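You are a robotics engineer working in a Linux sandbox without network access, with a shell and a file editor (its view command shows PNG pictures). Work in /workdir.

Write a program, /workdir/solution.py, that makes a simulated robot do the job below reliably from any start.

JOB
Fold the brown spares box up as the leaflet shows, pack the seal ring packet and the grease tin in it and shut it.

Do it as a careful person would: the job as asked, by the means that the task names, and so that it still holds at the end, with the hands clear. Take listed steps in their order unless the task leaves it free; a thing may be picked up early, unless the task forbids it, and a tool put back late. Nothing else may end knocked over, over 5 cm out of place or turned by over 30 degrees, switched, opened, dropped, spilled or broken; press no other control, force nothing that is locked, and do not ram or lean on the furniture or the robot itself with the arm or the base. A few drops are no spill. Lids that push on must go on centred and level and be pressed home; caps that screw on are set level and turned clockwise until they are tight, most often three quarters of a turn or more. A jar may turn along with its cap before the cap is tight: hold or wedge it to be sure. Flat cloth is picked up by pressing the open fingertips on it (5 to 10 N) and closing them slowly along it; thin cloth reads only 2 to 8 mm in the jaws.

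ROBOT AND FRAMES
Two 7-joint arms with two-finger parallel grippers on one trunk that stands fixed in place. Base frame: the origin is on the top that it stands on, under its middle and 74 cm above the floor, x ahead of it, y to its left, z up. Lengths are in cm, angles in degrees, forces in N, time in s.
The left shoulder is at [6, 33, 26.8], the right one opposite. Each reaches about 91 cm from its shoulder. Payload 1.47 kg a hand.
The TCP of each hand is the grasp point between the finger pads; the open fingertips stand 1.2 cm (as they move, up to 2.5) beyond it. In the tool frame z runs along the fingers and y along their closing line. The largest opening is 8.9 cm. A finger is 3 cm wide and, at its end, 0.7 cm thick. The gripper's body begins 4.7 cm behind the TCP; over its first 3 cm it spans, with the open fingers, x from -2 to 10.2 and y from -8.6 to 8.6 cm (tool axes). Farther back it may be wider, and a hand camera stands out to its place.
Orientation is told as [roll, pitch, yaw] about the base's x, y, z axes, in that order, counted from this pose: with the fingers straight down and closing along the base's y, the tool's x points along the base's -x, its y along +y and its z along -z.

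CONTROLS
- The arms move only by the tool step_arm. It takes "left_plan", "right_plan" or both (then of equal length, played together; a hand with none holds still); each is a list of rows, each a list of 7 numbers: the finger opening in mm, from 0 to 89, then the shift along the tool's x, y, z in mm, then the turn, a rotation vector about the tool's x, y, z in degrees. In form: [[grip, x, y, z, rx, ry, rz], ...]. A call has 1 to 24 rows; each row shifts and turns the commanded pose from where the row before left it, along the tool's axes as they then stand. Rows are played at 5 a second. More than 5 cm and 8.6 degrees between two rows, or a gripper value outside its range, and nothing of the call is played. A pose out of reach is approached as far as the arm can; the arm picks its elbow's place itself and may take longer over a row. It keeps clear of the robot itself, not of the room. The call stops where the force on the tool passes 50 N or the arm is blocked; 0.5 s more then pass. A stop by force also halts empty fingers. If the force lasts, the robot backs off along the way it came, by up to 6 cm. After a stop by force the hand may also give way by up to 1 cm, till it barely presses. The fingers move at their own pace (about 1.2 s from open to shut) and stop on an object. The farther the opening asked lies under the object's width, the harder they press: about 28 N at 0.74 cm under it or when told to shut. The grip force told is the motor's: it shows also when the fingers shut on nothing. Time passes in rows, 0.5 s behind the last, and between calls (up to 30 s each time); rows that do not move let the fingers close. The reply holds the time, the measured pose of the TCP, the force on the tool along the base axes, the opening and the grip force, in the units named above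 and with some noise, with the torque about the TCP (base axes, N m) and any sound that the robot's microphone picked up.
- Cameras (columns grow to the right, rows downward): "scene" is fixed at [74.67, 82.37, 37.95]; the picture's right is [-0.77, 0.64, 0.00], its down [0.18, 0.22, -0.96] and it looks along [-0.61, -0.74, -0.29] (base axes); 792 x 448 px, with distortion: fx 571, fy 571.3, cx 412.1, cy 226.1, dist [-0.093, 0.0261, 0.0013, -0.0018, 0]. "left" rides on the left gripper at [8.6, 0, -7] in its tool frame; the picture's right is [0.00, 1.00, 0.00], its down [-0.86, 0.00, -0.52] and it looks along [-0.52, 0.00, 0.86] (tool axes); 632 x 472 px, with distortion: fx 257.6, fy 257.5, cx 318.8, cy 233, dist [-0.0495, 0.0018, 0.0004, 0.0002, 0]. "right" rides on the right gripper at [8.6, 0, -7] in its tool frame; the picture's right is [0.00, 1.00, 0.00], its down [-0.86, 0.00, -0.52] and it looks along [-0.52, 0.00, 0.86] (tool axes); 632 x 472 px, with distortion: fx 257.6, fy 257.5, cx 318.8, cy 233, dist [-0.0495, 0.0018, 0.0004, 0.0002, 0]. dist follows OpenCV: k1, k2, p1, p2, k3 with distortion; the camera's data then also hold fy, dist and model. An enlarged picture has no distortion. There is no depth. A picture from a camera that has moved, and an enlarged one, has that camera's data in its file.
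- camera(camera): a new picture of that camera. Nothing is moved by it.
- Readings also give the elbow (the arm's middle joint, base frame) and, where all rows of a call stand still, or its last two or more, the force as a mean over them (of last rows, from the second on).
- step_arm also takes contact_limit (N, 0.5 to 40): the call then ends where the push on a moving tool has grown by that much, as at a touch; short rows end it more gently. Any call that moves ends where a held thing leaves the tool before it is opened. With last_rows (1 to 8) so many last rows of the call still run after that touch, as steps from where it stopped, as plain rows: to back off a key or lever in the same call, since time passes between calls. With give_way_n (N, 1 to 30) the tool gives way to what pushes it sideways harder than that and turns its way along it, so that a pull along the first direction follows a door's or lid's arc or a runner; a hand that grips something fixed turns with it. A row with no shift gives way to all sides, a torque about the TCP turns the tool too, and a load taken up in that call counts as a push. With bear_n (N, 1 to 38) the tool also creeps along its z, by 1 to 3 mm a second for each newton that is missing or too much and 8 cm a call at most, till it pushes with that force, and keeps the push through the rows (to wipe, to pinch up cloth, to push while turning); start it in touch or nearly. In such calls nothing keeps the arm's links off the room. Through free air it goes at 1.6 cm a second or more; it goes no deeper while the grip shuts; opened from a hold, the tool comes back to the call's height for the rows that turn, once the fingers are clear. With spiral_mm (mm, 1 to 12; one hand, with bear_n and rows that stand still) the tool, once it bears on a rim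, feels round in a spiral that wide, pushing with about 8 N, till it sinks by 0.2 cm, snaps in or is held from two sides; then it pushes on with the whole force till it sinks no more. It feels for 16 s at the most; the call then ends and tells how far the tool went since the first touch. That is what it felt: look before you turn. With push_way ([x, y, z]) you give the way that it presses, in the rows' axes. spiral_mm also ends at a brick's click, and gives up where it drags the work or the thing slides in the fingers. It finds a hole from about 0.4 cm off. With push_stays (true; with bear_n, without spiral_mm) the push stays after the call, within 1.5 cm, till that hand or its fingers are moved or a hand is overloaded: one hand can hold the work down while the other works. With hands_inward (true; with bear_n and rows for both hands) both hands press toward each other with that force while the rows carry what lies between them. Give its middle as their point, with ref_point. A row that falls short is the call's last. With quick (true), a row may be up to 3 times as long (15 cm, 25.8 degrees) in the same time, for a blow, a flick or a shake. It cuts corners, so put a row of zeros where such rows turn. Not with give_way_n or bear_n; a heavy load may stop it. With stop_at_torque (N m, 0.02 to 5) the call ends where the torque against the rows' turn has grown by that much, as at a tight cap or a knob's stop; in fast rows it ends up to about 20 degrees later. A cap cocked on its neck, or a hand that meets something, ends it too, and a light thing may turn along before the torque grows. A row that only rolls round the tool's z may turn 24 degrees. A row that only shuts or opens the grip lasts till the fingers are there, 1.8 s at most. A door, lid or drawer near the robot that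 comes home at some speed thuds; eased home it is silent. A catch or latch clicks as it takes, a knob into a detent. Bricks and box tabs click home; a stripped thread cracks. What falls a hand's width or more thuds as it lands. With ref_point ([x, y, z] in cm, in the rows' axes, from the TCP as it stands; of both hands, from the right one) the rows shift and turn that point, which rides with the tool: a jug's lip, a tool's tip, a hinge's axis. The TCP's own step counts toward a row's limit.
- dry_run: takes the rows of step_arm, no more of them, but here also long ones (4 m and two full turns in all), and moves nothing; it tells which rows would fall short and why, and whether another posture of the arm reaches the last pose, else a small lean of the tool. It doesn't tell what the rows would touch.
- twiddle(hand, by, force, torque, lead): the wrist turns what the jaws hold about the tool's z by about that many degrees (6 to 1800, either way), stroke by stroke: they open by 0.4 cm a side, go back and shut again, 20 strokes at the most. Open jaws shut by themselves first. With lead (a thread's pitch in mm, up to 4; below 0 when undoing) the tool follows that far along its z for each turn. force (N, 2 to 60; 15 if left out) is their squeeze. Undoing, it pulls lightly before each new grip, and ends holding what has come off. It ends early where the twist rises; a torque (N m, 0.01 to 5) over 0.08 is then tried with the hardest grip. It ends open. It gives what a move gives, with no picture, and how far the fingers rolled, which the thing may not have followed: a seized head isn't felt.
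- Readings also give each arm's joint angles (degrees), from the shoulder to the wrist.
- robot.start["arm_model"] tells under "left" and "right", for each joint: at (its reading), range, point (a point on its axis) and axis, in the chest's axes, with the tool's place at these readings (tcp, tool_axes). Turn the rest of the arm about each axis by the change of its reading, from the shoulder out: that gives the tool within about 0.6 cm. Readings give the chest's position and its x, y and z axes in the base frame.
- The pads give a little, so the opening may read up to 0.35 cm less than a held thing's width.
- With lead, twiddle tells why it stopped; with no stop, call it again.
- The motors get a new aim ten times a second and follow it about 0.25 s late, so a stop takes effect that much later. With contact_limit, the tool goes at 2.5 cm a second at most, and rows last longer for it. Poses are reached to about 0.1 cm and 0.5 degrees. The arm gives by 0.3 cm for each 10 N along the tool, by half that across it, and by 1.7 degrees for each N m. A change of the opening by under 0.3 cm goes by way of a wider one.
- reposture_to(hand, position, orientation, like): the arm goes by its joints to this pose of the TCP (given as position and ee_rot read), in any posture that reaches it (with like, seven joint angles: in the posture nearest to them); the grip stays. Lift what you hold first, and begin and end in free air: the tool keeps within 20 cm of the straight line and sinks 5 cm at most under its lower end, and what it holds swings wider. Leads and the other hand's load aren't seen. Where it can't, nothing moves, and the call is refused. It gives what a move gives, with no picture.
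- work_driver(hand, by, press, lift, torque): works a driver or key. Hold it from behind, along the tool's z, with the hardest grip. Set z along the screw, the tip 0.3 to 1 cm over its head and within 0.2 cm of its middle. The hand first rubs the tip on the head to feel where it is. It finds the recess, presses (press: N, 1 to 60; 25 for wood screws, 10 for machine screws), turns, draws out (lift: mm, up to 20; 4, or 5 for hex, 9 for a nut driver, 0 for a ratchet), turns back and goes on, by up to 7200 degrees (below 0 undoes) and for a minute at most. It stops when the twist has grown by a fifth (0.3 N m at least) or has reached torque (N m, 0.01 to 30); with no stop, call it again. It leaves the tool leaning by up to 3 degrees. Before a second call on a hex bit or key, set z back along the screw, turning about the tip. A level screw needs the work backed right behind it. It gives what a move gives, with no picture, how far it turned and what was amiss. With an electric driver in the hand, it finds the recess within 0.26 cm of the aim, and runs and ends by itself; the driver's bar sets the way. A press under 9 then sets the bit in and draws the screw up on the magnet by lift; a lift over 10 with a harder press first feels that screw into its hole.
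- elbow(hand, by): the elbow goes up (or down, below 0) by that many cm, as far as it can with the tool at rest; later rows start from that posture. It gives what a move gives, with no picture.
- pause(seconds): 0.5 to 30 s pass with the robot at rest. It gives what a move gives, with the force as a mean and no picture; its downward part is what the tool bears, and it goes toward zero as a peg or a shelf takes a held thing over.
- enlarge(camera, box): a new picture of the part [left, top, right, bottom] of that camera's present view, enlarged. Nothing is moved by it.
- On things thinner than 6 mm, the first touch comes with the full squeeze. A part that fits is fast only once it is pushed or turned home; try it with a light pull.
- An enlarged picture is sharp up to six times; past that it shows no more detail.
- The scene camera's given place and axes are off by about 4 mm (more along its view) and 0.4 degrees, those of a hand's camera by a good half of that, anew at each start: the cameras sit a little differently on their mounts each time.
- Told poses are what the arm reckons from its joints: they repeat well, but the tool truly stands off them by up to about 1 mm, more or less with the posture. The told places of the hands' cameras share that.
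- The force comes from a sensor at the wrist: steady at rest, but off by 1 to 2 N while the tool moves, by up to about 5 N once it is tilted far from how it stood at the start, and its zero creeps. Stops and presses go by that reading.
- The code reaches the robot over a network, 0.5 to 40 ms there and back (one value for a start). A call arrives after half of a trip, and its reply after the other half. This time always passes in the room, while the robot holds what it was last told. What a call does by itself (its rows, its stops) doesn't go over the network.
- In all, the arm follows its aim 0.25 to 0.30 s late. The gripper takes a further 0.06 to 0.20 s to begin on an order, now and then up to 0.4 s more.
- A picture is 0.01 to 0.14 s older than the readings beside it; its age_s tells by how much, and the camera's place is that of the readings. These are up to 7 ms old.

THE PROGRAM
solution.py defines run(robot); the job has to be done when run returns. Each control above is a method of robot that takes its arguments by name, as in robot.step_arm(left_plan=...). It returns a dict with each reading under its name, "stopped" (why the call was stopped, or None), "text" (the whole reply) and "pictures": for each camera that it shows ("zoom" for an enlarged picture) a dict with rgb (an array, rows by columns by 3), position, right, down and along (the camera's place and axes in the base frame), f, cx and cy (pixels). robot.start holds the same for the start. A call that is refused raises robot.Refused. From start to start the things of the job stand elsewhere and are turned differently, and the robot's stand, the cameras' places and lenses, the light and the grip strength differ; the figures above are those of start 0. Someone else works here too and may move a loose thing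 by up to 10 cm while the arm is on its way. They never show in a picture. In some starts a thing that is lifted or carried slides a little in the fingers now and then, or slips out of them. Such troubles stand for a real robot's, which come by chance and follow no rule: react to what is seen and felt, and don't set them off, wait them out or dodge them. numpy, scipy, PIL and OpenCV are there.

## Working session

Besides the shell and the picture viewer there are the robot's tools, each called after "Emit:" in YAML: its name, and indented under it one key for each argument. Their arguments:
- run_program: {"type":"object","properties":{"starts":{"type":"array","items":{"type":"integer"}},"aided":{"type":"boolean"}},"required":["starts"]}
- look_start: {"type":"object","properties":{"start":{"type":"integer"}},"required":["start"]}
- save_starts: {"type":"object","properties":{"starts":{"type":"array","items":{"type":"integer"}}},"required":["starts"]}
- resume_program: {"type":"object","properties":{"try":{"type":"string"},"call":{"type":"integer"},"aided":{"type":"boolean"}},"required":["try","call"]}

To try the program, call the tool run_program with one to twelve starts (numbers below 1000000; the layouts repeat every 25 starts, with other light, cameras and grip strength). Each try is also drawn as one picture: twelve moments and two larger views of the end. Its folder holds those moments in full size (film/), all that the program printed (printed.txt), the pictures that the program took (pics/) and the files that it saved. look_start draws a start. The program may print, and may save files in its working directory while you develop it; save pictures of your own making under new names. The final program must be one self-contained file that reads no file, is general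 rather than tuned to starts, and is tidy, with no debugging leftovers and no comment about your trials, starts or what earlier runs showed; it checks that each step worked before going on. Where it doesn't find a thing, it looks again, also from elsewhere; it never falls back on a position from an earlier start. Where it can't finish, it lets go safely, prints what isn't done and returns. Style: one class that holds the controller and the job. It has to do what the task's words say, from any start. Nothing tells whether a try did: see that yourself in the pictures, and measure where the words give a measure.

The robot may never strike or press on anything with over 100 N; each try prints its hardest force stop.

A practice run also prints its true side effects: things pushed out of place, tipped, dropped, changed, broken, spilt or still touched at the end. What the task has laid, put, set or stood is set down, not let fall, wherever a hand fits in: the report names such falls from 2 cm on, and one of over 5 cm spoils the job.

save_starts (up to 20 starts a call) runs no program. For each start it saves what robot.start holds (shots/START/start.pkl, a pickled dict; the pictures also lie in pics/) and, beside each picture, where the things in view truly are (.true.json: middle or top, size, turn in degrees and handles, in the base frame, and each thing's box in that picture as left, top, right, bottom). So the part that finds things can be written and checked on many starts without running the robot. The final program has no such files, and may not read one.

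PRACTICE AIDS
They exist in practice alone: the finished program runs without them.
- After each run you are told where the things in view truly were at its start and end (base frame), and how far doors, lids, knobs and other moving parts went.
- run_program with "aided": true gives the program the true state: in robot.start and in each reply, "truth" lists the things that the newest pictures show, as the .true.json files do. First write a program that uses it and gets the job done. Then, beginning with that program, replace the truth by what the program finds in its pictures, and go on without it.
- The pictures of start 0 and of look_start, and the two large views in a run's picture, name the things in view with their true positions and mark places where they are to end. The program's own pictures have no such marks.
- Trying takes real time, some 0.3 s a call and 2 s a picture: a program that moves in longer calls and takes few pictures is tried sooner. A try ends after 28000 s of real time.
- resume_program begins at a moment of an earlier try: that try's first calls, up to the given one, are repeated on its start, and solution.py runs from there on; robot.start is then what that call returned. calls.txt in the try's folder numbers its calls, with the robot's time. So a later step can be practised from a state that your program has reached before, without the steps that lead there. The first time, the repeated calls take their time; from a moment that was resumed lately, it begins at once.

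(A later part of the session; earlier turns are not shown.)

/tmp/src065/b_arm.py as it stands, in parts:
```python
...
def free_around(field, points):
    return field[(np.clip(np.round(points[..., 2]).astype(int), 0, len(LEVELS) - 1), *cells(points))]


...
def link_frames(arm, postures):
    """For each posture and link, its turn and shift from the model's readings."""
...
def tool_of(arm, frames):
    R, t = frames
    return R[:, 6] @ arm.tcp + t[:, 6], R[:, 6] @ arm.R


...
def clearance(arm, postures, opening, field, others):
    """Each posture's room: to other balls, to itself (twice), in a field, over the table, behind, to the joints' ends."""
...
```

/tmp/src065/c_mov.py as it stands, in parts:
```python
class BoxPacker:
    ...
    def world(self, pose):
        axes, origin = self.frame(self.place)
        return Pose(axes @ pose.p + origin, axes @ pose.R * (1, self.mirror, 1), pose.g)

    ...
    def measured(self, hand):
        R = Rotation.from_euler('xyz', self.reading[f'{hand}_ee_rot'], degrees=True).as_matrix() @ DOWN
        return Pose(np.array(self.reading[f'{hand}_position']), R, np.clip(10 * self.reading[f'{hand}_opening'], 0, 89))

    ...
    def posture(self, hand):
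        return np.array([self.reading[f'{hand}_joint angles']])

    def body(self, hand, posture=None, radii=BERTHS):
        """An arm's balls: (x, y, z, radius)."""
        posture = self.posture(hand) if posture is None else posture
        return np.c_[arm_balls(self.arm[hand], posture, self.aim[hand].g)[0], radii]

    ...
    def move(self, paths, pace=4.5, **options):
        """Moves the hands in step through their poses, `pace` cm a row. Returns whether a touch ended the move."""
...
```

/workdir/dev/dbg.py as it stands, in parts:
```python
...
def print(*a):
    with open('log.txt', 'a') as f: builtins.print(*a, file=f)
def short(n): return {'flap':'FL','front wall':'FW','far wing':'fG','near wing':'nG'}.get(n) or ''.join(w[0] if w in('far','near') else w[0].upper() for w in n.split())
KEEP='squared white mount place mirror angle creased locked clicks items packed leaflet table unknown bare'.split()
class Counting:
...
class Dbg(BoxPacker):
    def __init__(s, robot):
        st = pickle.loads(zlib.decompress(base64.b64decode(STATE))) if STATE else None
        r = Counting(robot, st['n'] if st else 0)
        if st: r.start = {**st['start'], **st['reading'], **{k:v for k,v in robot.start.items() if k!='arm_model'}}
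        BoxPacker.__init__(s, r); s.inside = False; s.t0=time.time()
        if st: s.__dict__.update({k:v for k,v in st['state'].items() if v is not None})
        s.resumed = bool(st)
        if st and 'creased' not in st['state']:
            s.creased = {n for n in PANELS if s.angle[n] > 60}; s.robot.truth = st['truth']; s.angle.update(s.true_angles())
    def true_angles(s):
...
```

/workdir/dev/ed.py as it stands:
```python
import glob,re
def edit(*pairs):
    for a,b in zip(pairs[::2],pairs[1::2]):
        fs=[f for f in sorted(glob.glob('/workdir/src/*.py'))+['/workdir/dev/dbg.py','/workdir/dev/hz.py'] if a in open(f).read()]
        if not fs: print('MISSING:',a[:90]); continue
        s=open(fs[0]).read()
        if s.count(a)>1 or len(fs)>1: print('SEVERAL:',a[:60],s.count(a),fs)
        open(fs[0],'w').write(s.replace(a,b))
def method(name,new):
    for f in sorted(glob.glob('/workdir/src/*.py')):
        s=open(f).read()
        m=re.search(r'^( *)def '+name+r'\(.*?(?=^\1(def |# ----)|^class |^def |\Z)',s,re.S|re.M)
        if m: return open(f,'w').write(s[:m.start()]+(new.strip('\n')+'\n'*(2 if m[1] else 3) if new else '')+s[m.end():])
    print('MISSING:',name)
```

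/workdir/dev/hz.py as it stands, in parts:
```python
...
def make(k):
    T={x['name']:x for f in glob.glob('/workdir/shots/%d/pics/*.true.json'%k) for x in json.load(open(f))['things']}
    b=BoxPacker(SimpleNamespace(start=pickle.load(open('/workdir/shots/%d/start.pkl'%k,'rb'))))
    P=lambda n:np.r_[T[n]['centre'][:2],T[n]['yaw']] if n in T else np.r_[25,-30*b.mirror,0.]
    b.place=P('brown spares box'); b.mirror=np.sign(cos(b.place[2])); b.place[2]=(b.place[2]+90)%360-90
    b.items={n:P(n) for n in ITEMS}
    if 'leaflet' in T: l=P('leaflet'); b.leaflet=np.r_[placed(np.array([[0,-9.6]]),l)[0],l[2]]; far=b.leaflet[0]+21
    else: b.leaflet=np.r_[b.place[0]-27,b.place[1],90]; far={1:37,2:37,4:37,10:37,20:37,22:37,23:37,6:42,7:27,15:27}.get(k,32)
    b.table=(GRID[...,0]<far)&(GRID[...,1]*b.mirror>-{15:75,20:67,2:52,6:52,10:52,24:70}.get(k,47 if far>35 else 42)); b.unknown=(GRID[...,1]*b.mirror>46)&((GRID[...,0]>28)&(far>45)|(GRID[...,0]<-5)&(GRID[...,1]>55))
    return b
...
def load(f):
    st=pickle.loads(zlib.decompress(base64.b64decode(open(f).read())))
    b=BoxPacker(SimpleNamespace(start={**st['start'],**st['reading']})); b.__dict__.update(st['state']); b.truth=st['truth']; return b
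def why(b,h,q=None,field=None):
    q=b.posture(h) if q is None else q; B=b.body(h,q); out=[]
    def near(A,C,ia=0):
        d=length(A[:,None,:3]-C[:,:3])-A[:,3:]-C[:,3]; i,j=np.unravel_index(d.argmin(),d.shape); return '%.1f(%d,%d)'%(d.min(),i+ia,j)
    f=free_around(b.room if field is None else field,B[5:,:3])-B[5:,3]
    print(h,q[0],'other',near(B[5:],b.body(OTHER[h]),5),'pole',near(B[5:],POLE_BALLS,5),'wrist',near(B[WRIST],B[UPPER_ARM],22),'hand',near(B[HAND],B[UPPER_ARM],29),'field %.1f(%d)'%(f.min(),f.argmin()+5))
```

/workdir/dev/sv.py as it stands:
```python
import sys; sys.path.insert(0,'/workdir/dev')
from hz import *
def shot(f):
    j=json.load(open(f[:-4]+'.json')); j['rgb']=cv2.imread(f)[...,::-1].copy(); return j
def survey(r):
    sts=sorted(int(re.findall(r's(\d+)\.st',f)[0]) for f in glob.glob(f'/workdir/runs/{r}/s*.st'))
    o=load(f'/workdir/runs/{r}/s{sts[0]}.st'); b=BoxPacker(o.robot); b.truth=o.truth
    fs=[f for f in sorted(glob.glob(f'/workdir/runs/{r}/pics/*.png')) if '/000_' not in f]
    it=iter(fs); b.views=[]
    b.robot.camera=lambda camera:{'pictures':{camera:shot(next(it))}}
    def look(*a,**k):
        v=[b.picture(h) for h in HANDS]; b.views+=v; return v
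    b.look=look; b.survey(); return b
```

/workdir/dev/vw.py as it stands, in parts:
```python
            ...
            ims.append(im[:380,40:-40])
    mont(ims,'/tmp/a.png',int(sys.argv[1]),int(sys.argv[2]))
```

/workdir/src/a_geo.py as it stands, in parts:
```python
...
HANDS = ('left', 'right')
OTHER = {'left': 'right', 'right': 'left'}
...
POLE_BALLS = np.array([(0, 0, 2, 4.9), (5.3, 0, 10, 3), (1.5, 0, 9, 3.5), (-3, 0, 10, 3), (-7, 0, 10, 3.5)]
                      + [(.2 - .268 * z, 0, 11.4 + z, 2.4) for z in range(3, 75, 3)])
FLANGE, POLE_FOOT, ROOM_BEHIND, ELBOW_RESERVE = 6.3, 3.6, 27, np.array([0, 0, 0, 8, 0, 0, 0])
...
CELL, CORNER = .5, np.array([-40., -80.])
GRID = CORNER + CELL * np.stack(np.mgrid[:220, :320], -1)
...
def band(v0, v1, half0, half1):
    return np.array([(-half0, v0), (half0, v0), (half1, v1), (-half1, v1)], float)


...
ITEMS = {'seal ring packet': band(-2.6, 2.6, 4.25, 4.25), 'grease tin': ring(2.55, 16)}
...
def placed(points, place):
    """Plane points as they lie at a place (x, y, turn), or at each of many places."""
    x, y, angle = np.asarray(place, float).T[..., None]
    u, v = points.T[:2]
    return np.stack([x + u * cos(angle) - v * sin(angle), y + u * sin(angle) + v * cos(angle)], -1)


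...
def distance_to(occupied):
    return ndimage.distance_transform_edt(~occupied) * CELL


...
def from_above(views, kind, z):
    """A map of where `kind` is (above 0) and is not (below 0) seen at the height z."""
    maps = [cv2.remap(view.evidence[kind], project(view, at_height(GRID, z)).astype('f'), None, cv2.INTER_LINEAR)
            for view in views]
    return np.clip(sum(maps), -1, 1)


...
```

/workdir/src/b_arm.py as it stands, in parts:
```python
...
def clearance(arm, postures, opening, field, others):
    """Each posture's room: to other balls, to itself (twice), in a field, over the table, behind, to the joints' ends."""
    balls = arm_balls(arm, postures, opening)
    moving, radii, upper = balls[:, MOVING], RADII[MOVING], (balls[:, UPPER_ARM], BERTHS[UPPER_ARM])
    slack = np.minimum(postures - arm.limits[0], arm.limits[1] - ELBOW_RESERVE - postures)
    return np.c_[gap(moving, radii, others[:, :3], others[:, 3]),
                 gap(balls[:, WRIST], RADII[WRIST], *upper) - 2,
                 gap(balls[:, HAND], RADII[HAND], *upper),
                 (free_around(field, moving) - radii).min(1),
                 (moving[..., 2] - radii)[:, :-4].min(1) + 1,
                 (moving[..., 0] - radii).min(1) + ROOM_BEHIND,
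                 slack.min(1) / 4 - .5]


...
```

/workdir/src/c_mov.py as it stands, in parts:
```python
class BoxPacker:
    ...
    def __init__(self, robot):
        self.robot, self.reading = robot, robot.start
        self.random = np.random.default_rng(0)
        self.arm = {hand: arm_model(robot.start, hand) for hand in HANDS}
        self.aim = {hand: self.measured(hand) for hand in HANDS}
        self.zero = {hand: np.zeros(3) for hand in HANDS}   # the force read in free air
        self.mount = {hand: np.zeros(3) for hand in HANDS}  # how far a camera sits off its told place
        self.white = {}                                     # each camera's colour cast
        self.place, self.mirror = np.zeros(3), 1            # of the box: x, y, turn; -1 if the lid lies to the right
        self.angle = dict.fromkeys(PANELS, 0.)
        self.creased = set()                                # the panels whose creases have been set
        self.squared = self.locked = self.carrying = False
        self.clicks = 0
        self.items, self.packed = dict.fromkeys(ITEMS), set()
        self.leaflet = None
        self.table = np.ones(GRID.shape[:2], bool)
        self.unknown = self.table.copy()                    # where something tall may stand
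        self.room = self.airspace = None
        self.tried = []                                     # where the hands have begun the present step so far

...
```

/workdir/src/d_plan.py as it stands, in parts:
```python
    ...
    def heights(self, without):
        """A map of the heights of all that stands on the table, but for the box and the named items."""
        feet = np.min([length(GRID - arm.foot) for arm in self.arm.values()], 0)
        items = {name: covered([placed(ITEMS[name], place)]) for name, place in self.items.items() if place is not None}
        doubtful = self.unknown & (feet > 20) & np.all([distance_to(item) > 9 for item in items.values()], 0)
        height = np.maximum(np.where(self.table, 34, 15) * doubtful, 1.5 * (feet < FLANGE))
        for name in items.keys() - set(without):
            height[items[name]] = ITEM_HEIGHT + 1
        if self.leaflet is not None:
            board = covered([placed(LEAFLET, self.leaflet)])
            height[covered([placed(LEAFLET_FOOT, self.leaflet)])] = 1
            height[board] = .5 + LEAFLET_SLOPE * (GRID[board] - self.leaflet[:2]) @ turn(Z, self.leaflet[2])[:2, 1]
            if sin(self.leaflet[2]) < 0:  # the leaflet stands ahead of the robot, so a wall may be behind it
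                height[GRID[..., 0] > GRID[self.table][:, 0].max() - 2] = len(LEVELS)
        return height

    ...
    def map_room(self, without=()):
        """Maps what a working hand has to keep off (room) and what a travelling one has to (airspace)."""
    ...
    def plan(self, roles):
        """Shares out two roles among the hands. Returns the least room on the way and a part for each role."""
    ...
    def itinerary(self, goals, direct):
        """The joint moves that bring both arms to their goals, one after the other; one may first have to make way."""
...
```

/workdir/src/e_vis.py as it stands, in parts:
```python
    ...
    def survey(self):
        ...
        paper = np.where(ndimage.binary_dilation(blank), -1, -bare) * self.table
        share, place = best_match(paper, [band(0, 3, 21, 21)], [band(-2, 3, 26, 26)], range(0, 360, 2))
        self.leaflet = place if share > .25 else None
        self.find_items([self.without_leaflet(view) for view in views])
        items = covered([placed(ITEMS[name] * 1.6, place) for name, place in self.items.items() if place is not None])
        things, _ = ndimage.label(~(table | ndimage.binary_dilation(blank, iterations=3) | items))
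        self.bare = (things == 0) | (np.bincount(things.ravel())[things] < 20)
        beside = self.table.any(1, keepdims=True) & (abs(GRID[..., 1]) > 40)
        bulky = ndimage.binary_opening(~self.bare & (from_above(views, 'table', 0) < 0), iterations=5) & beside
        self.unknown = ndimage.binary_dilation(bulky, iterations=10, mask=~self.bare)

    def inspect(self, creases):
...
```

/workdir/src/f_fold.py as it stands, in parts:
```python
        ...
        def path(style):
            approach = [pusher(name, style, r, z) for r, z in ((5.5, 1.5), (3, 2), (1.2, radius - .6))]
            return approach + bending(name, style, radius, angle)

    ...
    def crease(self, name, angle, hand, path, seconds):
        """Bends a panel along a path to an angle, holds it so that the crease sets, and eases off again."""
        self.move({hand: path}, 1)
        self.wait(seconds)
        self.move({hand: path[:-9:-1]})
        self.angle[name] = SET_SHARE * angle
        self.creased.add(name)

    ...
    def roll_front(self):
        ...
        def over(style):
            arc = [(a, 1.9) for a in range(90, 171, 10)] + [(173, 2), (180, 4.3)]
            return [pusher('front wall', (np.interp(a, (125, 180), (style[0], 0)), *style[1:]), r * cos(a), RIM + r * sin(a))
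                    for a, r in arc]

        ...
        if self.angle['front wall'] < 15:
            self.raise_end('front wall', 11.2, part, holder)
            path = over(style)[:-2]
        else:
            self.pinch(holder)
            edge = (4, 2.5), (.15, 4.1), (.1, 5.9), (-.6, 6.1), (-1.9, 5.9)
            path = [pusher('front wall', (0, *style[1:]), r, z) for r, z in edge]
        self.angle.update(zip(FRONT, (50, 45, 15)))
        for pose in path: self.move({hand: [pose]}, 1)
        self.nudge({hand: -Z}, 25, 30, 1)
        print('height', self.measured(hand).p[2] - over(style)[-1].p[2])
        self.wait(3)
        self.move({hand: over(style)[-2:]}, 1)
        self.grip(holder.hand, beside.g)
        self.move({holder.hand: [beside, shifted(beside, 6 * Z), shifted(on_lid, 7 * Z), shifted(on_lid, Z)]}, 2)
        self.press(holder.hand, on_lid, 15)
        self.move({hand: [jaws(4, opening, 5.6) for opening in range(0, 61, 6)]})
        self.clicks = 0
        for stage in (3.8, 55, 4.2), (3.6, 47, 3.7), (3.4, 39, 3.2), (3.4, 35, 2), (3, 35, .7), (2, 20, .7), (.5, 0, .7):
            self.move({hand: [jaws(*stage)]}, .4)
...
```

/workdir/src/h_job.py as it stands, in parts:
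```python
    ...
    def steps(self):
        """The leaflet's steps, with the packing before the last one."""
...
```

```bash
cd /workdir && python3 - <<'E'
exec(open('dev/ed.py').read())
edit("""        bulky = ndimage.binary_opening(~self.bare & (from_above(views, 'table', 0) < 0), iterations=5) & beside
        self.unknown = ndimage.binary_dilation(bulky, iterations=10, mask=~self.bare)
""","""        bulky = ndimage.binary_opening(~self.bare & (from_above(views, 'table', 0) < 0), iterations=8) & beside
        bulky = ndimage.binary_dilation(bulky, iterations=10, mask=~self.bare)
        self.clutter = np.where(ndimage.binary_opening(bulky & self.table, iterations=4), 34, 15 * bulky)
""",
"""        self.unknown = self.table.copy()                    # where something tall may stand
""","""        self.bare = self.table.copy()                       # where nothing lies that isn't part of the job
        self.clutter = 34 * self.table                      # how tall the things around may be
""",
"""        doubtful = self.unknown & (feet > 20) & np.all([distance_to(item) > 9 for item in items.values()], 0)
        height = np.maximum(np.where(self.table, 34, 15) * doubtful, 1.5 * (feet < FLANGE))
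""","""        doubtful = (feet > 20) & np.all([distance_to(item) > 9 for item in items.values()], 0)
        height = np.maximum(self.clutter * doubtful, 1.5 * (feet < FLANGE))
""",
"table unknown bare'","table clutter bare'",
"        s.resumed = bool(st)\n","        s.resumed = bool(st)\n        if st and 'clutter' not in st['state']: s.clutter = 15 * (s.unknown & ~s.table)\n",
"b.truth=st['truth']; return b","b.truth=st['truth']\n    if 'clutter' not in st['state']: b.clutter=15*(b.unknown&~b.table)\n    return b",
"b.unknown=(GRID[...,1]*b.mirror>46)&((GRID[...,0]>28)&(far>45)|(GRID[...,0]<-5)&(GRID[...,1]>55))","b.clutter=34*((GRID[...,1]*b.mirror>46)&((GRID[...,0]>28)&(far>45)|(GRID[...,0]<-5)&(GRID[...,1]>55)))")
E
cat > /tmp/t2.py <<'E'
import sys; sys.path.insert(0,'/workdir/dev')
from sv import *
ims=[]
for r in sys.argv[1:]:
    sts=sorted(int(re.findall(r's(\d+)\.st',f)[0]) for f in glob.glob(f'/workdir/runs/{r}/s*.st'))
    b=survey(r); T=load(f'runs/{r}/s{sts[-1]}.st').truth; H=b.heights(())
    im=np.dstack([b.bare*160+b.table*60,np.minimum(H*7,255),(b.clutter>0)*120]).astype('u1')
    for n,x in T.items():
        if 'now' not in x and 'size' in x and n not in ('inside','box',*ITEMS):
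            w,d=np.array(x['size'][:2])/2; cv2.polylines(im,[((placed(band(-d,d,w,w),np.r_[x['centre'][:2],x['yaw']])-CORNER)/CELL)[:,::-1].astype(np.int32)],True,(255,255,255))
    cv2.putText(im,r,(5,15),0,.4,(255,255,255))
    ims.append(np.pad(im[::-1,::-1],((2,2),(2,2),(0,0)),constant_values=255))
cv2.imwrite('/tmp/a.png',np.vstack([np.hstack(ims[i:i+4]) for i in range(0,len(ims),4)]))
E
python3 /tmp/t2.py 067_start{15,9,24,20} 065_start{0,11,13,17,21,7} 063_start{1,18}
```

```text
(no output)
```

View /tmp/a.png

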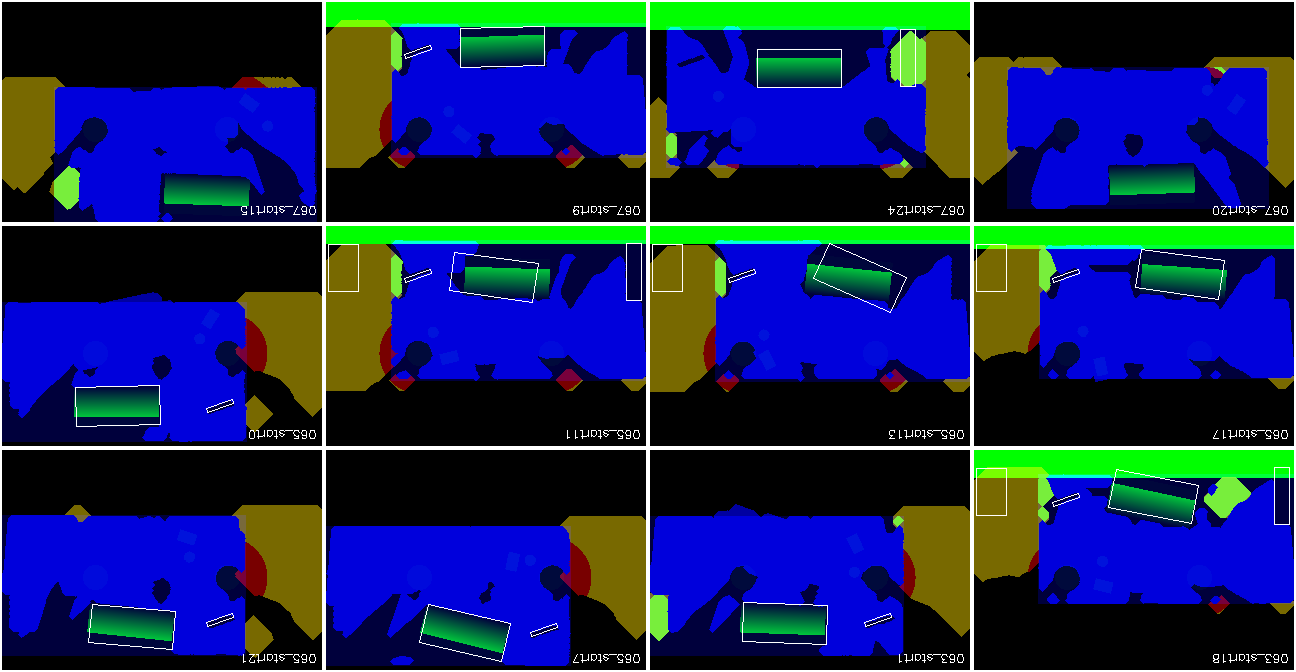

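```bash
cd /workdir && python3 - <<'E'
exec(open('dev/ed.py').read())
edit("""        bulky = ndimage.binary_opening(~self.bare & (from_above(views, 'table', 0) < 0), iterations=8) & beside
        bulky = ndimage.binary_dilation(bulky, iterations=10, mask=~self.bare)
        self.clutter = np.where(ndimage.binary_opening(bulky & self.table, iterations=4), 34, 15 * bulky)
""","""        taken = ~self.bare & (from_above(views, 'table', 0) < 0) & beside
        on_table, off_table = (ndimage.binary_dilation(ndimage.binary_erosion(taken & part, iterations=7), iterations=17,
                                                       mask=~self.bare) for part in (self.table, ~self.table))
        self.clutter = np.where(on_table, 34, 15 * off_table)
""")
E
python3 /tmp/t2.py 067_start{15,9,24,20} 065_start{0,11} 063_start{1,18}; bash dev/mk "fold the back wall up" runs/063_start20/s265.st
```

```text
(no output)
```

View /tmp/a.png

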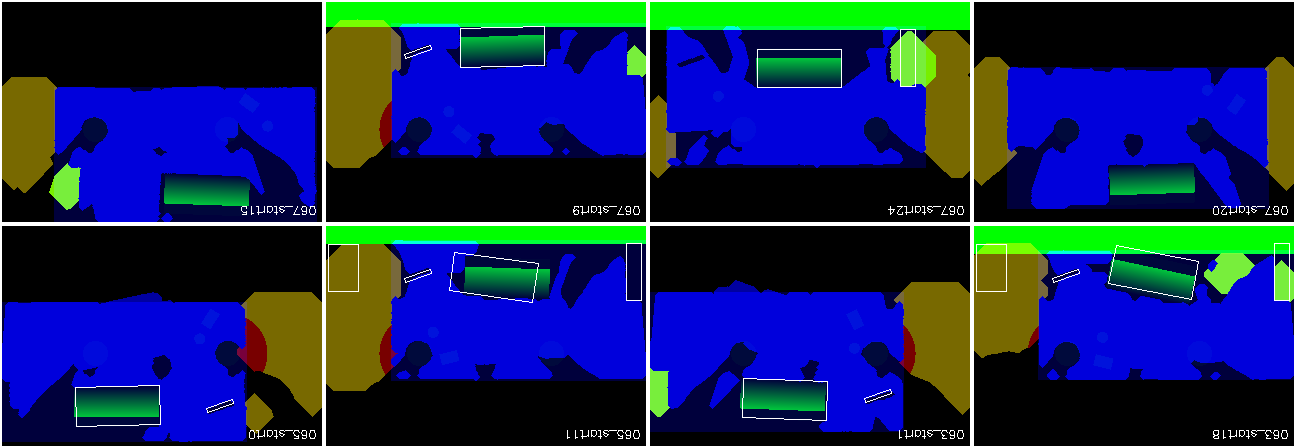

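Emit:
resume_program:
  try: "063_start20"
  call: 265
  aided: true

```text
start 20: the program ran to its end; ended at 574 s after 95 calls; force stops 0; side effects: none; picture: runs/068_start20/film.png
truly, at the start (base frame, cm): brown spares box middle [19.4, -10.0, 0.2], turned -2.0 degrees; seal ring packet middle [18.4, -51.5, 0.9], turned 145.0 degrees; brown spares box inside top [19.4, -9.9, 0.3], turned -2.0 degrees; grease tin middle [25.7, -36.9, 0.9], turned 155.0 degrees; brown spares box right back ear middle [31.7, 1.8, 0.2], turned to 0.0 degrees (shut 90.0, open 0.0); brown spares box right side middle [31.2, -10.5, 0.2], turned to 0.0 degrees (shut 90.0, open 0.0); brown spares box right lid wing middle [31.1, 14.0, 0.2], turned to 0.0 degrees (shut 90.0, open 0.0); brown spares box back wall middle [19.9, 2.3, 0.2], turned to -0.0 degrees (shut 90.0, open 0.0); brown spares box right front ear middle [30.8, -22.7, 0.2], turned to -0.0 degrees (shut 90.0, open 0.0); marker pen middle [-15.0, -54.0, 0.9], turned 110.0 degrees; parts bin middle [-19.0, -91.0, 6.3], turned 90.0 degrees; brown spares box lid middle [20.3, 14.1, 0.2], turned to 0.0 degrees (shut 90.0, open 0.0)
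truly, at the end (base frame, cm): brown spares box middle [24.4, -5.7, 0.2], turned -2.0 degrees; seal ring packet middle [18.4, -51.5, 0.9], turned 145.0 degrees; brown spares box inside top [24.4, -5.5, 0.3], turned -2.0 degrees; grease tin middle [25.7, -36.9, 0.9], turned 155.0 degrees; brown spares box wall top middle [24.1, -15.1, 5.5], turned to 80.7 degrees (shut 90.0, open 0.0); brown spares box left front ear middle [17.8, -14.8, 2.9], turned to 89.6 degrees (shut 90.0, open 0.0); brown spares box left side middle [15.2, -5.4, 2.8], turned to 88.7 degrees (shut 90.0, open 0.0); brown spares box inner wall middle [24.1, -14.7, 3.0], turned to 98.4 degrees (shut 90.0, open 0.0); brown spares box front wall middle [24.1, -15.4, 2.8], turned to 89.5 degrees (shut 90.0, open 0.0); brown spares box right lid wing middle [36.1, 18.4, 0.2], turned to 0.2 degrees (shut 90.0, open 0.0); brown spares box right back ear middle [31.1, 3.2, 2.9], turned to 93.0 degrees (shut 90.0, open 0.0); brown spares box right front ear middle [30.4, -15.3, 2.9], turned to 89.6 degrees (shut 90.0, open 0.0); brown spares box lid middle [25.3, 18.4, 0.2], turned to 0.0 degrees (shut 90.0, open 0.0); brown spares box left back ear middle [18.5, 3.6, 2.9], turned to 94.3 degrees (shut 90.0, open 0.0); brown spares box back wall middle [24.9, 6.6, 0.2], turned to -0.0 degrees (shut 90.0, open 0.0); brown spares box right side middle [33.6, -6.1, 2.8], turned to 88.7 degrees (shut 90.0, open 0.0)
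truly, parts that move: brown spares box right back ear turns from 90 (shut) to 0 (open) degrees: 0 at the start, -0.1 to 163.6 on the way, 93 at the end; brown spares box right side turns from 90 (shut) to 0 (open) degrees: 0 at the start, 0 to 134.1 on the way, 88.7 at the end; brown spares box right lid wing turns from 90 (shut) to 0 (open) degrees: 0 at the start, 0 to 0.2 on the way, 0.2 at the end; brown spares box back wall turns from 90 (shut) to 0 (open) degrees: -0 at the start, -2.1 to 0.1 on the way, -0 at the end; brown spares box right front ear turns from 90 (shut) to 0 (open) degrees: -0 at the start, -0.1 to 141.3 on the way, 89.6 at the end; brown spares box lid turns from 90 (shut) to 0 (open) degrees: 0 at the start, -1 to 0.2 on the way, 0 at the end; brown spares box lid flap turns from 90 (shut) to 0 (open) degrees: 0 at the start, 0 to 0.2 on the way, 0.2 at the end; brown spares box left lid wing turns from 90 (shut) to 0 (open) degrees: 0 at the start, 0 to 0.4 on the way, 0.4 at the end
```

```bash
cd /workdir && cut -c1-170 runs/068_start20/log.txt | head -90
```

```text
ROLL THE FRONT WALL OVER
  room 1.0 ->  [24.5 -6.   0. ] 2.8 2s
MOVE THE BOX
  room 2.8 [('l', None), ('r', None)]
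     . 274 l[ 0.1  0.  -0.2] g40.3  [0.2 0.  0.3]
     . 275 l[ 0.2 -0.2  0. ] g2.9 fS=90 [ 0.4 -0.1 -0.5]
     . 276 l[ 0.1  0.6 -0.1] g2.9  [ 1.1 -0.1 18.9]
     . 277 l[0.3 0.  0. ] g40.6 fS=79 [ 1.  -0.1 18.3]
  #283 t470 [24.8 -5.9 -0.2] err [-0.2 -0.   0.3] fS=80/79 fFE=82/80 fBE=98/93 nS=77/77 nFE=84/82 nBE=96/94
  room 2.4 [('r', (5, 0, 15)), ('l', None)]
     . 294 l[ 0.4 -0.1 -0.4] g31.7  [ 0.2  0.  -0.3]
     . 295 l[ 0.2  0.2 -0.3] g2.9 fS=90 [ 0.1  0.  -0.3]
     . 296 l[ 0.1 -0.1 -0.8] r[ 0.3 -0.2 -0.4] g2.9 BW=-5 fS=85 B=5 [0.1 0.  0.2]
     . 297 l[ 0.1  2.9 -0.5] r[ 0.2 -3.1 -0.4]  [-0.   0.1 -0.3]
     . 298 l[ 0.6  4.9 -0.6] r[ 0.  -5.6 -0.5]  [ 0.1  0.3 -0.3]
     . 299 l[-0.   1.2 -0.4] r[ 0.2 -1.7 -0.1] g2.9 FW=83 WT=13 IW=6 BW=0 fS=90 fFE=89 nFE=88 B=0 [-0.   0.  -0.3]
     . 300 r[ 0.2 -1.8  0.7] FW=88 WT=10 IW=3 [-0.   0.  -0.3]
     . 301 l[ 0.5  1.9 -0.9] r[-0.2 -2.2  0. ] FW=90 nFE=92 [0.1 0.  0.2]
     . 302 l[ 0.4  3.5 -1.8] r[-0.2 -4.4  1.8] WT=12 [-0.   0.1 -0.3]
     . 303 l[ 0.8  3.9 -1.6] r[-1.  -6.2  5. ] WT=16 IW=6 [ 0.1  0.1 -0.3]
     . 304 l[ 0.2  7.2 -0.4] r[ 1.9 -6.4  6.1] WT=19 fFE=101 nFE=94 [-0.1  0.3 -0.9]
     . 305 l[-3.   8.1  0.9] r[ 5.3 -7.4  5.6] WT=24 IW=9 fFE=109 [-0.3  0.5 -2. ]
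     . 306 l[-4.2  8.5  0.2] r[ 6.  -8.1  7.7] WT=32 fFE=112 nFE=97 [-0.5  0.7 -3.2]
     . 307 l[-4.3  5.5  0.7] r[ 5.8 -6.7  8. ] WT=42 nFE=100 [-0.6  0.7 -3.8]
     . 308 l[-4.4  2.8 -0.2] r[ 6.7 -5.5  9.6] WT=53 nFE=104 [-0.6  0.7 -3.8]
     . 309 l[-3.8  2.8  0.1] r[ 4.6 -3.2 14.4] WT=67 fFE=107 nS=82 nFE=108 [-0.6  0.6 -3.8]
     . 310 l[-3.2  5.7 -0.3] r[ 3.8 -2.5 18.1] WT=75 IW=7 nS=85 nFE=111 [-0.6  0.6 -3.8]
     . 311 l[-3.7  5.  -0.1] r[ 3.  -3.5 21. ] WT=84 IW=4 nS=88 [-0.6  0.6 -3.8]
height 0.1496214595337264
     . 313 l[-2.5  2.2 -1.5] r[ 1.6 -3.2  5.1] IW=6 fFE=90 nFE=104 [-0.4  0.3 -2. ]
     . 314 l[ 0.2 -0.1 -0.2] r[ 1.8 -1.5  4.5] g40.6  [-0.4  0.3 -2. ]
     . 315 l[-0.4  0.7  0.1] r[ 1.5 -1.3  4.7]  [-0.4  0.3 -2. ]
     . 316 l[-0.2  1.3  4.2] r[ 1.6 -1.4  4.8]  [-0.4  0.3 -2. ]
     . 317 l[-2.6  0.9 13.1] r[ 1.6 -1.3  4.7]  [-0.4  0.3 -2. ]
     . 318 l[ 0.2  1.9 12.8] r[ 1.6 -1.3  4.7]  [-0.4  0.3 -2. ]
     . 319 l[-1.4  0.7 15.9] r[ 1.6 -1.3  4.7]  [-0.4  0.3 -2. ]
     . 320 l[-1.5  0.9 15.6] r[-0.7  0.7  2.6] g60.2 FW=86 IW=9 nFE=94 [-0.4  0.3 -2. ]
     . 321 l[-1.5  0.8 15.6] r[-2.5  0.7  6.4] g55.7 WT=91 IW=22 nFE=92 [-0.4  0.3 -2. ]
     . 322 l[-1.3  0.9 15.5] r[-1.8  0.4  5.4] g47.4 WT=88 IW=36 [-0.4  0.3 -2. ]
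     . 323 l[-1.5  0.8 15.5] r[-0.5  1.1  3.5] g39.7 IW=42 nFE=90 [-0.4  0.3 -2. ]
     . 324 l[-1.4  0.8 15.1] r[0.7 1.1 3.4] g34.9 FW=88 WT=96 IW=48 [-0.4  0.3 -2. ]
     . 325 l[-1.5  0.7 15.6] r[0.6 1.4 2.8] g34.9 IW=59 [-0.3  0.3 -2. ]
     . 326 l[-0.7 -2.6 14.7] r[0.6 5.1 0.7] g24.0 WT=90 IW=73 [-0.3  0.1 -2. ]
     . 327 l[ 0.3 -2.1 14.6] r[-1.8 -0.2 10.2] g9.9 WT=71 IW=109 [-0.3  0.1 -2. ]
     . 328 l[-0.2 -3.1 14.1] r[0.8 1.2 5.5] g9.6  [-0.3  0.1 -2. ]
  #338 t552 [24.2 -5.8 -2.2] err [-0.2 -0.   0. ] FW=91/90 WT=90/73 IW=90/106 fS=90/88 fFE=90/90 nS=90/88 nFE=90/90
LOCK THE FRONT WALL
  room 2.8 [('l', 180), ('r', None)]
     . 347 l[ 0.5  0.5 -0.1]  [ 0.2  0.  -0. ]
     . 348 l[1.2 1.2 5.1] WT=78 IW=101 [ 0.2  0.  -0. ]
    heard: click, click
     . 349 l[-0.3  2.5 11.8] WT=81 IW=98 [ 0.2  0.  -0. ]
     . 350 l[ 0.1  2.9 13.6] BW=-3 [ 0.2  0.  -0. ]
     . 351 l[ 0.1  2.9 13.6]  [ 0.2  0.  -0. ]
     . 352 l[-0.9  3.7 15.5]  [ 0.2  0.  -0. ]
     . 353 l[0.2 0.3 0.1] BW=-0 [ 0.2  0.  -0. ]
  #360 t574 [24.2 -5.8 -2.1] err [-0.2 -0.   0.2] WT=90/81 IW=90/98
END t574 real 132 cpu 10
```

```bash
cd /workdir && python3 - <<'E'
exec(open('dev/ed.py').read())
edit("        for pose in path: self.move({hand: [pose]}, 1)\n","        self.move({hand: path}, 1)\n",
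"        print('height', self.measured(hand).p[2] - over(style)[-1].p[2])\n","")
E
cat dev/routes.py; time python3 dev/routes.py 065_start9/s731; cat dev/c
```

```text
import sys; sys.path.insert(0,'/workdir/dev')
from hz import *
for f in sys.argv[1:]:
    b=load('/workdir/runs/'+f+'.st'); s=next(s for s in b.steps() if not s.done()); b.map_room([s.item]); roles=next(s.action()); out=[]
    for k in range(4):
        r,parts=b.plan(roles); t=time.time()
        for p in parts or (): b.aim[p.hand]=b.aim[p.hand]._replace(g=p.path[0].g)
        out.append('%.1f:%d:%.1fs'%(r,len(b.itinerary([(p.hand,p.posture) for p in parts],True)) if parts else -1,time.time()-t))
    print(f,s.label,*out,flush=True)
065_start9/s731 fold the flap 2.0:0:26.5s 2.8:0:20.7s 1.1:4:0.2s 1.7:0:24.5s
#!/usr/bin/env python3
# dev/c run start [from-call] : compact log, only what is remarkable
import sys,re,subprocess
run=sys.argv[1]
for s in sys.argv[2].split(','):
    t=subprocess.run(['bash','/workdir/dev/l',f'{run}_start{s}'],capture_output=True,text=True).stdout
    first=int(sys.argv[3]) if len(sys.argv)>3 else 0
    out=[];last=None;n=0
    for l in t.splitlines():
        if re.match('[A-Z]{3}',l) and not l.startswith('END'): l='\n'+l.lower().replace('the ','').replace('fold ','').replace('seal ring ','').replace('grease ','')+':'
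        elif l.startswith('   refused'): l='rf'
        elif l.startswith('  room') and '->' not in l:
            r=float(l.split()[1]); l='r%.1f'%r if r<1.5 else ''
        elif l.startswith('  #'):
            m=re.match(r'  #(\d+) t\d+ \[(.*?)\] err \[(.*?)\](.*)',l); n=int(m[1]); p=[float(x) for x in m[2].split()]; e=[float(x) for x in m[3].split()]
            l='#'+m[1]
            if last is None or max(abs(a-b)/k for a,b,k in zip(p,last,(1,1,3)))>1: l+=' @%.0f,%.0f,%.0f'%tuple(p)
            last=p
            if max(abs(a)/k for a,k in zip(e,(.4,.4,1.2)))>1: l+=' err[%s]'%m[3]
            l+=m[4].rstrip().replace('/nan','')
        elif l.startswith('Trying'): l='!'+l.split(': ',1)[1][:60]
        elif l.startswith('   STOP'): l=('held' if 'held' in l else 'BLOCK' if 'blocked' in l else 'FORCE' if 'passed its limit' in l else 'touch')+l.split()[1]
        elif l.startswith('table'): l=''
        elif 'heard' in l: l='('+l.split('heard')[1].strip(': ')[:24]+')'
        else: l=l.strip().replace('touched on the way down','touch').replace(' None','')[:90]
        if l and n>=first: out.append(l)
    print('==',s,'\n'.join(l for l in ' '.join(out).split('\n') if len(sys.argv)>3 or re.search('[!@?(]|touch|BUMP|FORCE|BLOCK|SHORT|dist|err|END|r-|r0',l.replace('(click, click)',''))))
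real	1m14.776s
user	1m5.026s
sys	0m9.578s
```

```bash
cd /workdir && cat > /tmp/t5.py <<'E'
import sys; sys.path.insert(0,'/workdir/dev')
from hz import *
b=load('/workdir/runs/'+sys.argv[1]+'.st'); s=next(s for s in b.steps() if not s.done()); b.map_room([s.item]); roles=next(s.action())
print(b.place,b.leaflet)
for h in HANDS: print(h,b.posture(h),b.aim[h].p)
R=b.route
def route(hand,start,goal,other,direct):
    t=time.time(); r=R(hand,start,goal,other,direct)
    arm=b.arm[hand]; c=clearance(arm,np.r_[start,goal],b.aim[hand].g,b.airspace,np.r_[POLE_BALLS,b.body(OTHER[hand],other)])
    print('   ',hand,goal[0].round(),None if r is None else len(r),'%.1fs'%(time.time()-t),c[1]); return r
b.route=route
for k in range(2):
    r,parts=b.plan(roles)
    for p in parts: b.aim[p.hand]=b.aim[p.hand]._replace(g=p.path[0].g); print(p.hand,p.style,p.posture.round(),b.world(p.path[0]).p,'cost %.2f room %.1f'%(p.cost,p.room))
    b.itinerary([(p.hand,p.posture) for p in parts],True)
E
python3 /tmp/t5.py 065_start9/s731 | head -40
```

```text
[ 21.5   6.1 180.1] [ 38.  -9. 272.]
left [[  55.6  -29.3  -14.8  130.4    3.1   89.2 -137.1]] [26.3 13.  30.1]
right [[-71.6 -58.4  59.8 113.2  43.5 115.1 160.9]] [ 36.3 -16.   30.1]
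right [(5, 0, 0)] [[ 93. -59. -67. 158. 122. -69. -18.]] [ 26.6 -34.1   2.6] cost 0.78 room 2.0
left None [[ 46.   1.  14. 118.   9.  48. 145.]] [ 30.  -13.8   3.6] cost 0.64 room 3.0
    right [ 93. -59. -67. 158. 122. -69. -18.] None 2.5s [25.9  6.7  7.6  2.8 15.1 17.2  3.2]
    left [ 46.   1.  14. 118.   9.  48. 145.] None 0.0s [-1.6 23.1 33.5  3.3 22.5 20.1  7. ]
    left [  45.  -60.  -22.  139.  -19.   98. -149.] 1 0.0s [18.  16.9  8.9 15.7 22.5 11.1  6. ]
    right [ 93. -59. -67. 158. 122. -69. -18.] None 2.3s [25.9  6.7  7.6  2.8 15.1 17.2  3.2]
    left [ -6. -54.   5. 141.   4.  93.  -3.] 1 0.0s [14.8 16.9 13.9 13.  22.5  5.1  7.6]
    right [ 93. -59. -67. 158. 122. -69. -18.] None 2.3s [25.9  6.7  7.6  2.8 15.1 17.2  3.2]
    left [-122.   65.  154.  139.  -24.  103. -139.] 3 0.2s [29.4 13.9  7.9 12.4 22.5 14.9  4.9]
    right [ 93. -59. -67. 158. 122. -69. -18.] None 2.3s [25.9  6.7  7.6  2.8 15.1 17.2  3.2]
    left [ 27. -56. -13. 140. -11.  95. -72.] 1 0.0s [16.5 16.9 11.4 15.7 22.5  7.5  7.7]
    right [ 93. -59. -67. 158. 122. -69. -18.] None 2.2s [25.9  6.7  7.6  2.8 15.1 17.2  3.2]
    right [  1. -53.   1. 141.   1.  93.   2.] None 2.6s [15.9 16.9 13.9  5.6 22.5  5.7  7.6]
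    right [ 96. -85. -30. 135. -37. 123.  70.] None 2.5s [26.4 16.9 13.9 12.8 22.5 17.3  7.3]
    right [-131.   62.  157.  139.  -21.  100.   34.] 3 0.2s [31.2 14.7  9.9  9.6 22.5 12.3  4.1]
    left [ 46.   1.  14. 118.   9.  48. 145.] 1 0.0s [10.  23.1 33.5  3.3 22.5 20.1  7. ]
    right [ 93. -59. -67. 158. 122. -69. -18.] None 2.0s [ 5.4  6.7  7.6  2.8 15.1 17.2  3.2]
    right [  4. -53.  -1. 141.  -1.  93.  94.] None 2.5s [16.2 16.9 12.5  6.  22.5  5.7  7.6]
right [(3, 0, 0)] [[ 104.   31. -125.  157. -145.  -48. -141.]] [ 24.6 -34.1   2.6] cost 1.23 room 2.8
left None [[ 63.   1.  -3. 118.  10.  48. 145.]] [ 30.  -13.8   3.6] cost 0.62 room 3.0
    right [ 104.   31. -125.  157. -145.  -48. -141.] None 1.9s [15.1  5.6  5.6  2.8 15.1 16.8  3.5]
    left [ 63.   1.  -3. 118.  10.  48. 145.] None 0.0s [-1.6 23.1 33.5  3.3 22.5 18.3  7.1]
    left [  45.  -60.  -22.  139.  -19.   98. -149.] 1 0.0s [18.  16.9  8.9 15.7 22.5 11.1  6. ]
    right [ 104.   31. -125.  157. -145.  -48. -141.] None 2.0s [15.1  5.6  5.6  2.8 15.1 16.8  3.5]
    left [ 105.  -90.  -29.  133.  -39.  129. -102.] 1 0.0s [27.3 16.9  8.9  6.  21.2 17.6  6.1]
    right [ 104.   31. -125.  157. -145.  -48. -141.] None 1.9s [15.1  5.6  5.6  2.8 15.1 16.8  3.5]
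    left [ -1. -53.   2. 141.   2.  93.   1.] 1 0.0s [15.6 16.9 13.9 13.3 22.5  5.6  7.6]
    right [ 104.   31. -125.  157. -145.  -48. -141.] None 2.1s [15.1  5.6  5.6  2.8 15.1 16.8  3.5]
    left [-49. -64.  25. 139.  23. 102. -33.] 1 0.0s [ 3.8 14.1  8.5 13.8 22.5  6.8  8.1]
    right [ 104.   31. -125.  157. -145.  -48. -141.] None 1.9s [15.1  5.6  5.6  2.8 15.1 16.8  3.5]
    right [  1. -53.   1. 141.   1.  93.   1.] None 2.6s [15.8 16.9 13.9  5.2 22.5  5.7  7.6]
    right [  57.  -65.  -26.  139.  -24.  103. -140.] None 2.5s [19.7 16.9  8.9 10.5 22.5 13.6  8.1]
    right [ 105.  -90.  -29.  133.  -39.  129. -102.] None 2.6s [27.3 16.9  8.9 13.4 21.1 17.6  6. ]
    right [ 31. -57. -15. 140. -13.  95. 112.] None 2.5s [16.7 16.9 12.5  8.5 22.5  8.3  7.7]
```

```bash
cd /workdir && cat > /tmp/t6.py <<'E'
import sys; sys.path.insert(0,'/workdir/dev')
from hz import *
b=load('/workdir/runs/065_start9/s731.st'); b.map_room(); h='right'; arm=b.arm[h]
q=np.linspace(b.posture(h)[0],[1,-53,1,141,1,93,2],10)
c=clearance(arm,q,0,b.airspace,np.r_[POLE_BALLS,b.body('left')]); p=tool_of(arm,link_frames(arm,q))[0]
print(np.c_[c,p]); print(arm.limits)
for k in (0,2,4): why(b,h,q[k:k+1],b.airspace)
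E
python3 /tmp/t6.py
```

```text
[[  5.1  16.2  11.2   3.3  22.5  19.8   3.   36.3 -16.   30.1]
 [  3.9  16.6  11.2   2.6  22.5  16.3   7.4  34.3 -17.3  32.4]
 [  3.8  17.2  12.1   1.6  22.5  13.2  11.9  32.3 -18.8  34.3]
 [  5.2  17.8  13.2   1.3  22.5  10.5  12.1  30.6 -20.7  35.8]
 [  7.5  18.5  12.7   1.2  22.5   8.3  11.4  29.1 -22.7  36.7]
 [ 10.5  18.7  12.8   1.4  22.5   6.7  10.6  28.  -24.8  37. ]
 [ 13.4  18.8  13.4   2.2  22.5   5.6   9.8  27.2 -26.9  36.8]
 [ 13.9  19.   14.5   3.2  22.5   5.1   9.   26.8 -28.8  35.9]
 [ 14.7  17.8  14.1   4.   22.5   5.3   8.3  26.7 -30.5  34.6]
 [ 15.9  16.7  13.6   5.2  22.5   5.8   7.5  26.9 -31.9  32.7]]
[[-175. -116. -175.   -3. -175.  -95. -175.]
 [ 175.  118.  175.  181.  175.  178.  175.]]
right [-71.6 -58.4  59.8 113.2  43.5 115.1 160.9] other 13.4(20,25) pole 5.1(13,14) wrist 18.2(22,8) hand 11.2(32,8) field 3.3(6)
right [-55.5 -57.2  46.7 119.4  34.1 110.2 125.6] other 16.0(34,35) pole 3.8(13,15) wrist 19.2(22,8) hand 12.1(32,7) field 1.6(6)
right [-39.3 -56.   33.7 125.6  24.6 105.3  90.3] other 22.4(31,35) pole 7.5(13,16) wrist 20.5(22,8) hand 9.4(38,6) field 1.2(6)
```

```bash
cd /workdir && python3 - <<'E'
exec(open('dev/ed.py').read())
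edit("(free_around(field, moving) - radii).min(1),","(free_around(field, moving) - radii)[:, 2:].min(1),")
E
python3 dev/routes.py 065_start9/s731; bash dev/mk; rm -rf /tmp/src069; cp -r src /tmp/src069
```

```text
065_start9/s731 fold the flap 2.0:4:0.2s 1.9:4:0.2s 0.9:2:0.0s 1.8:4:0.2s
```

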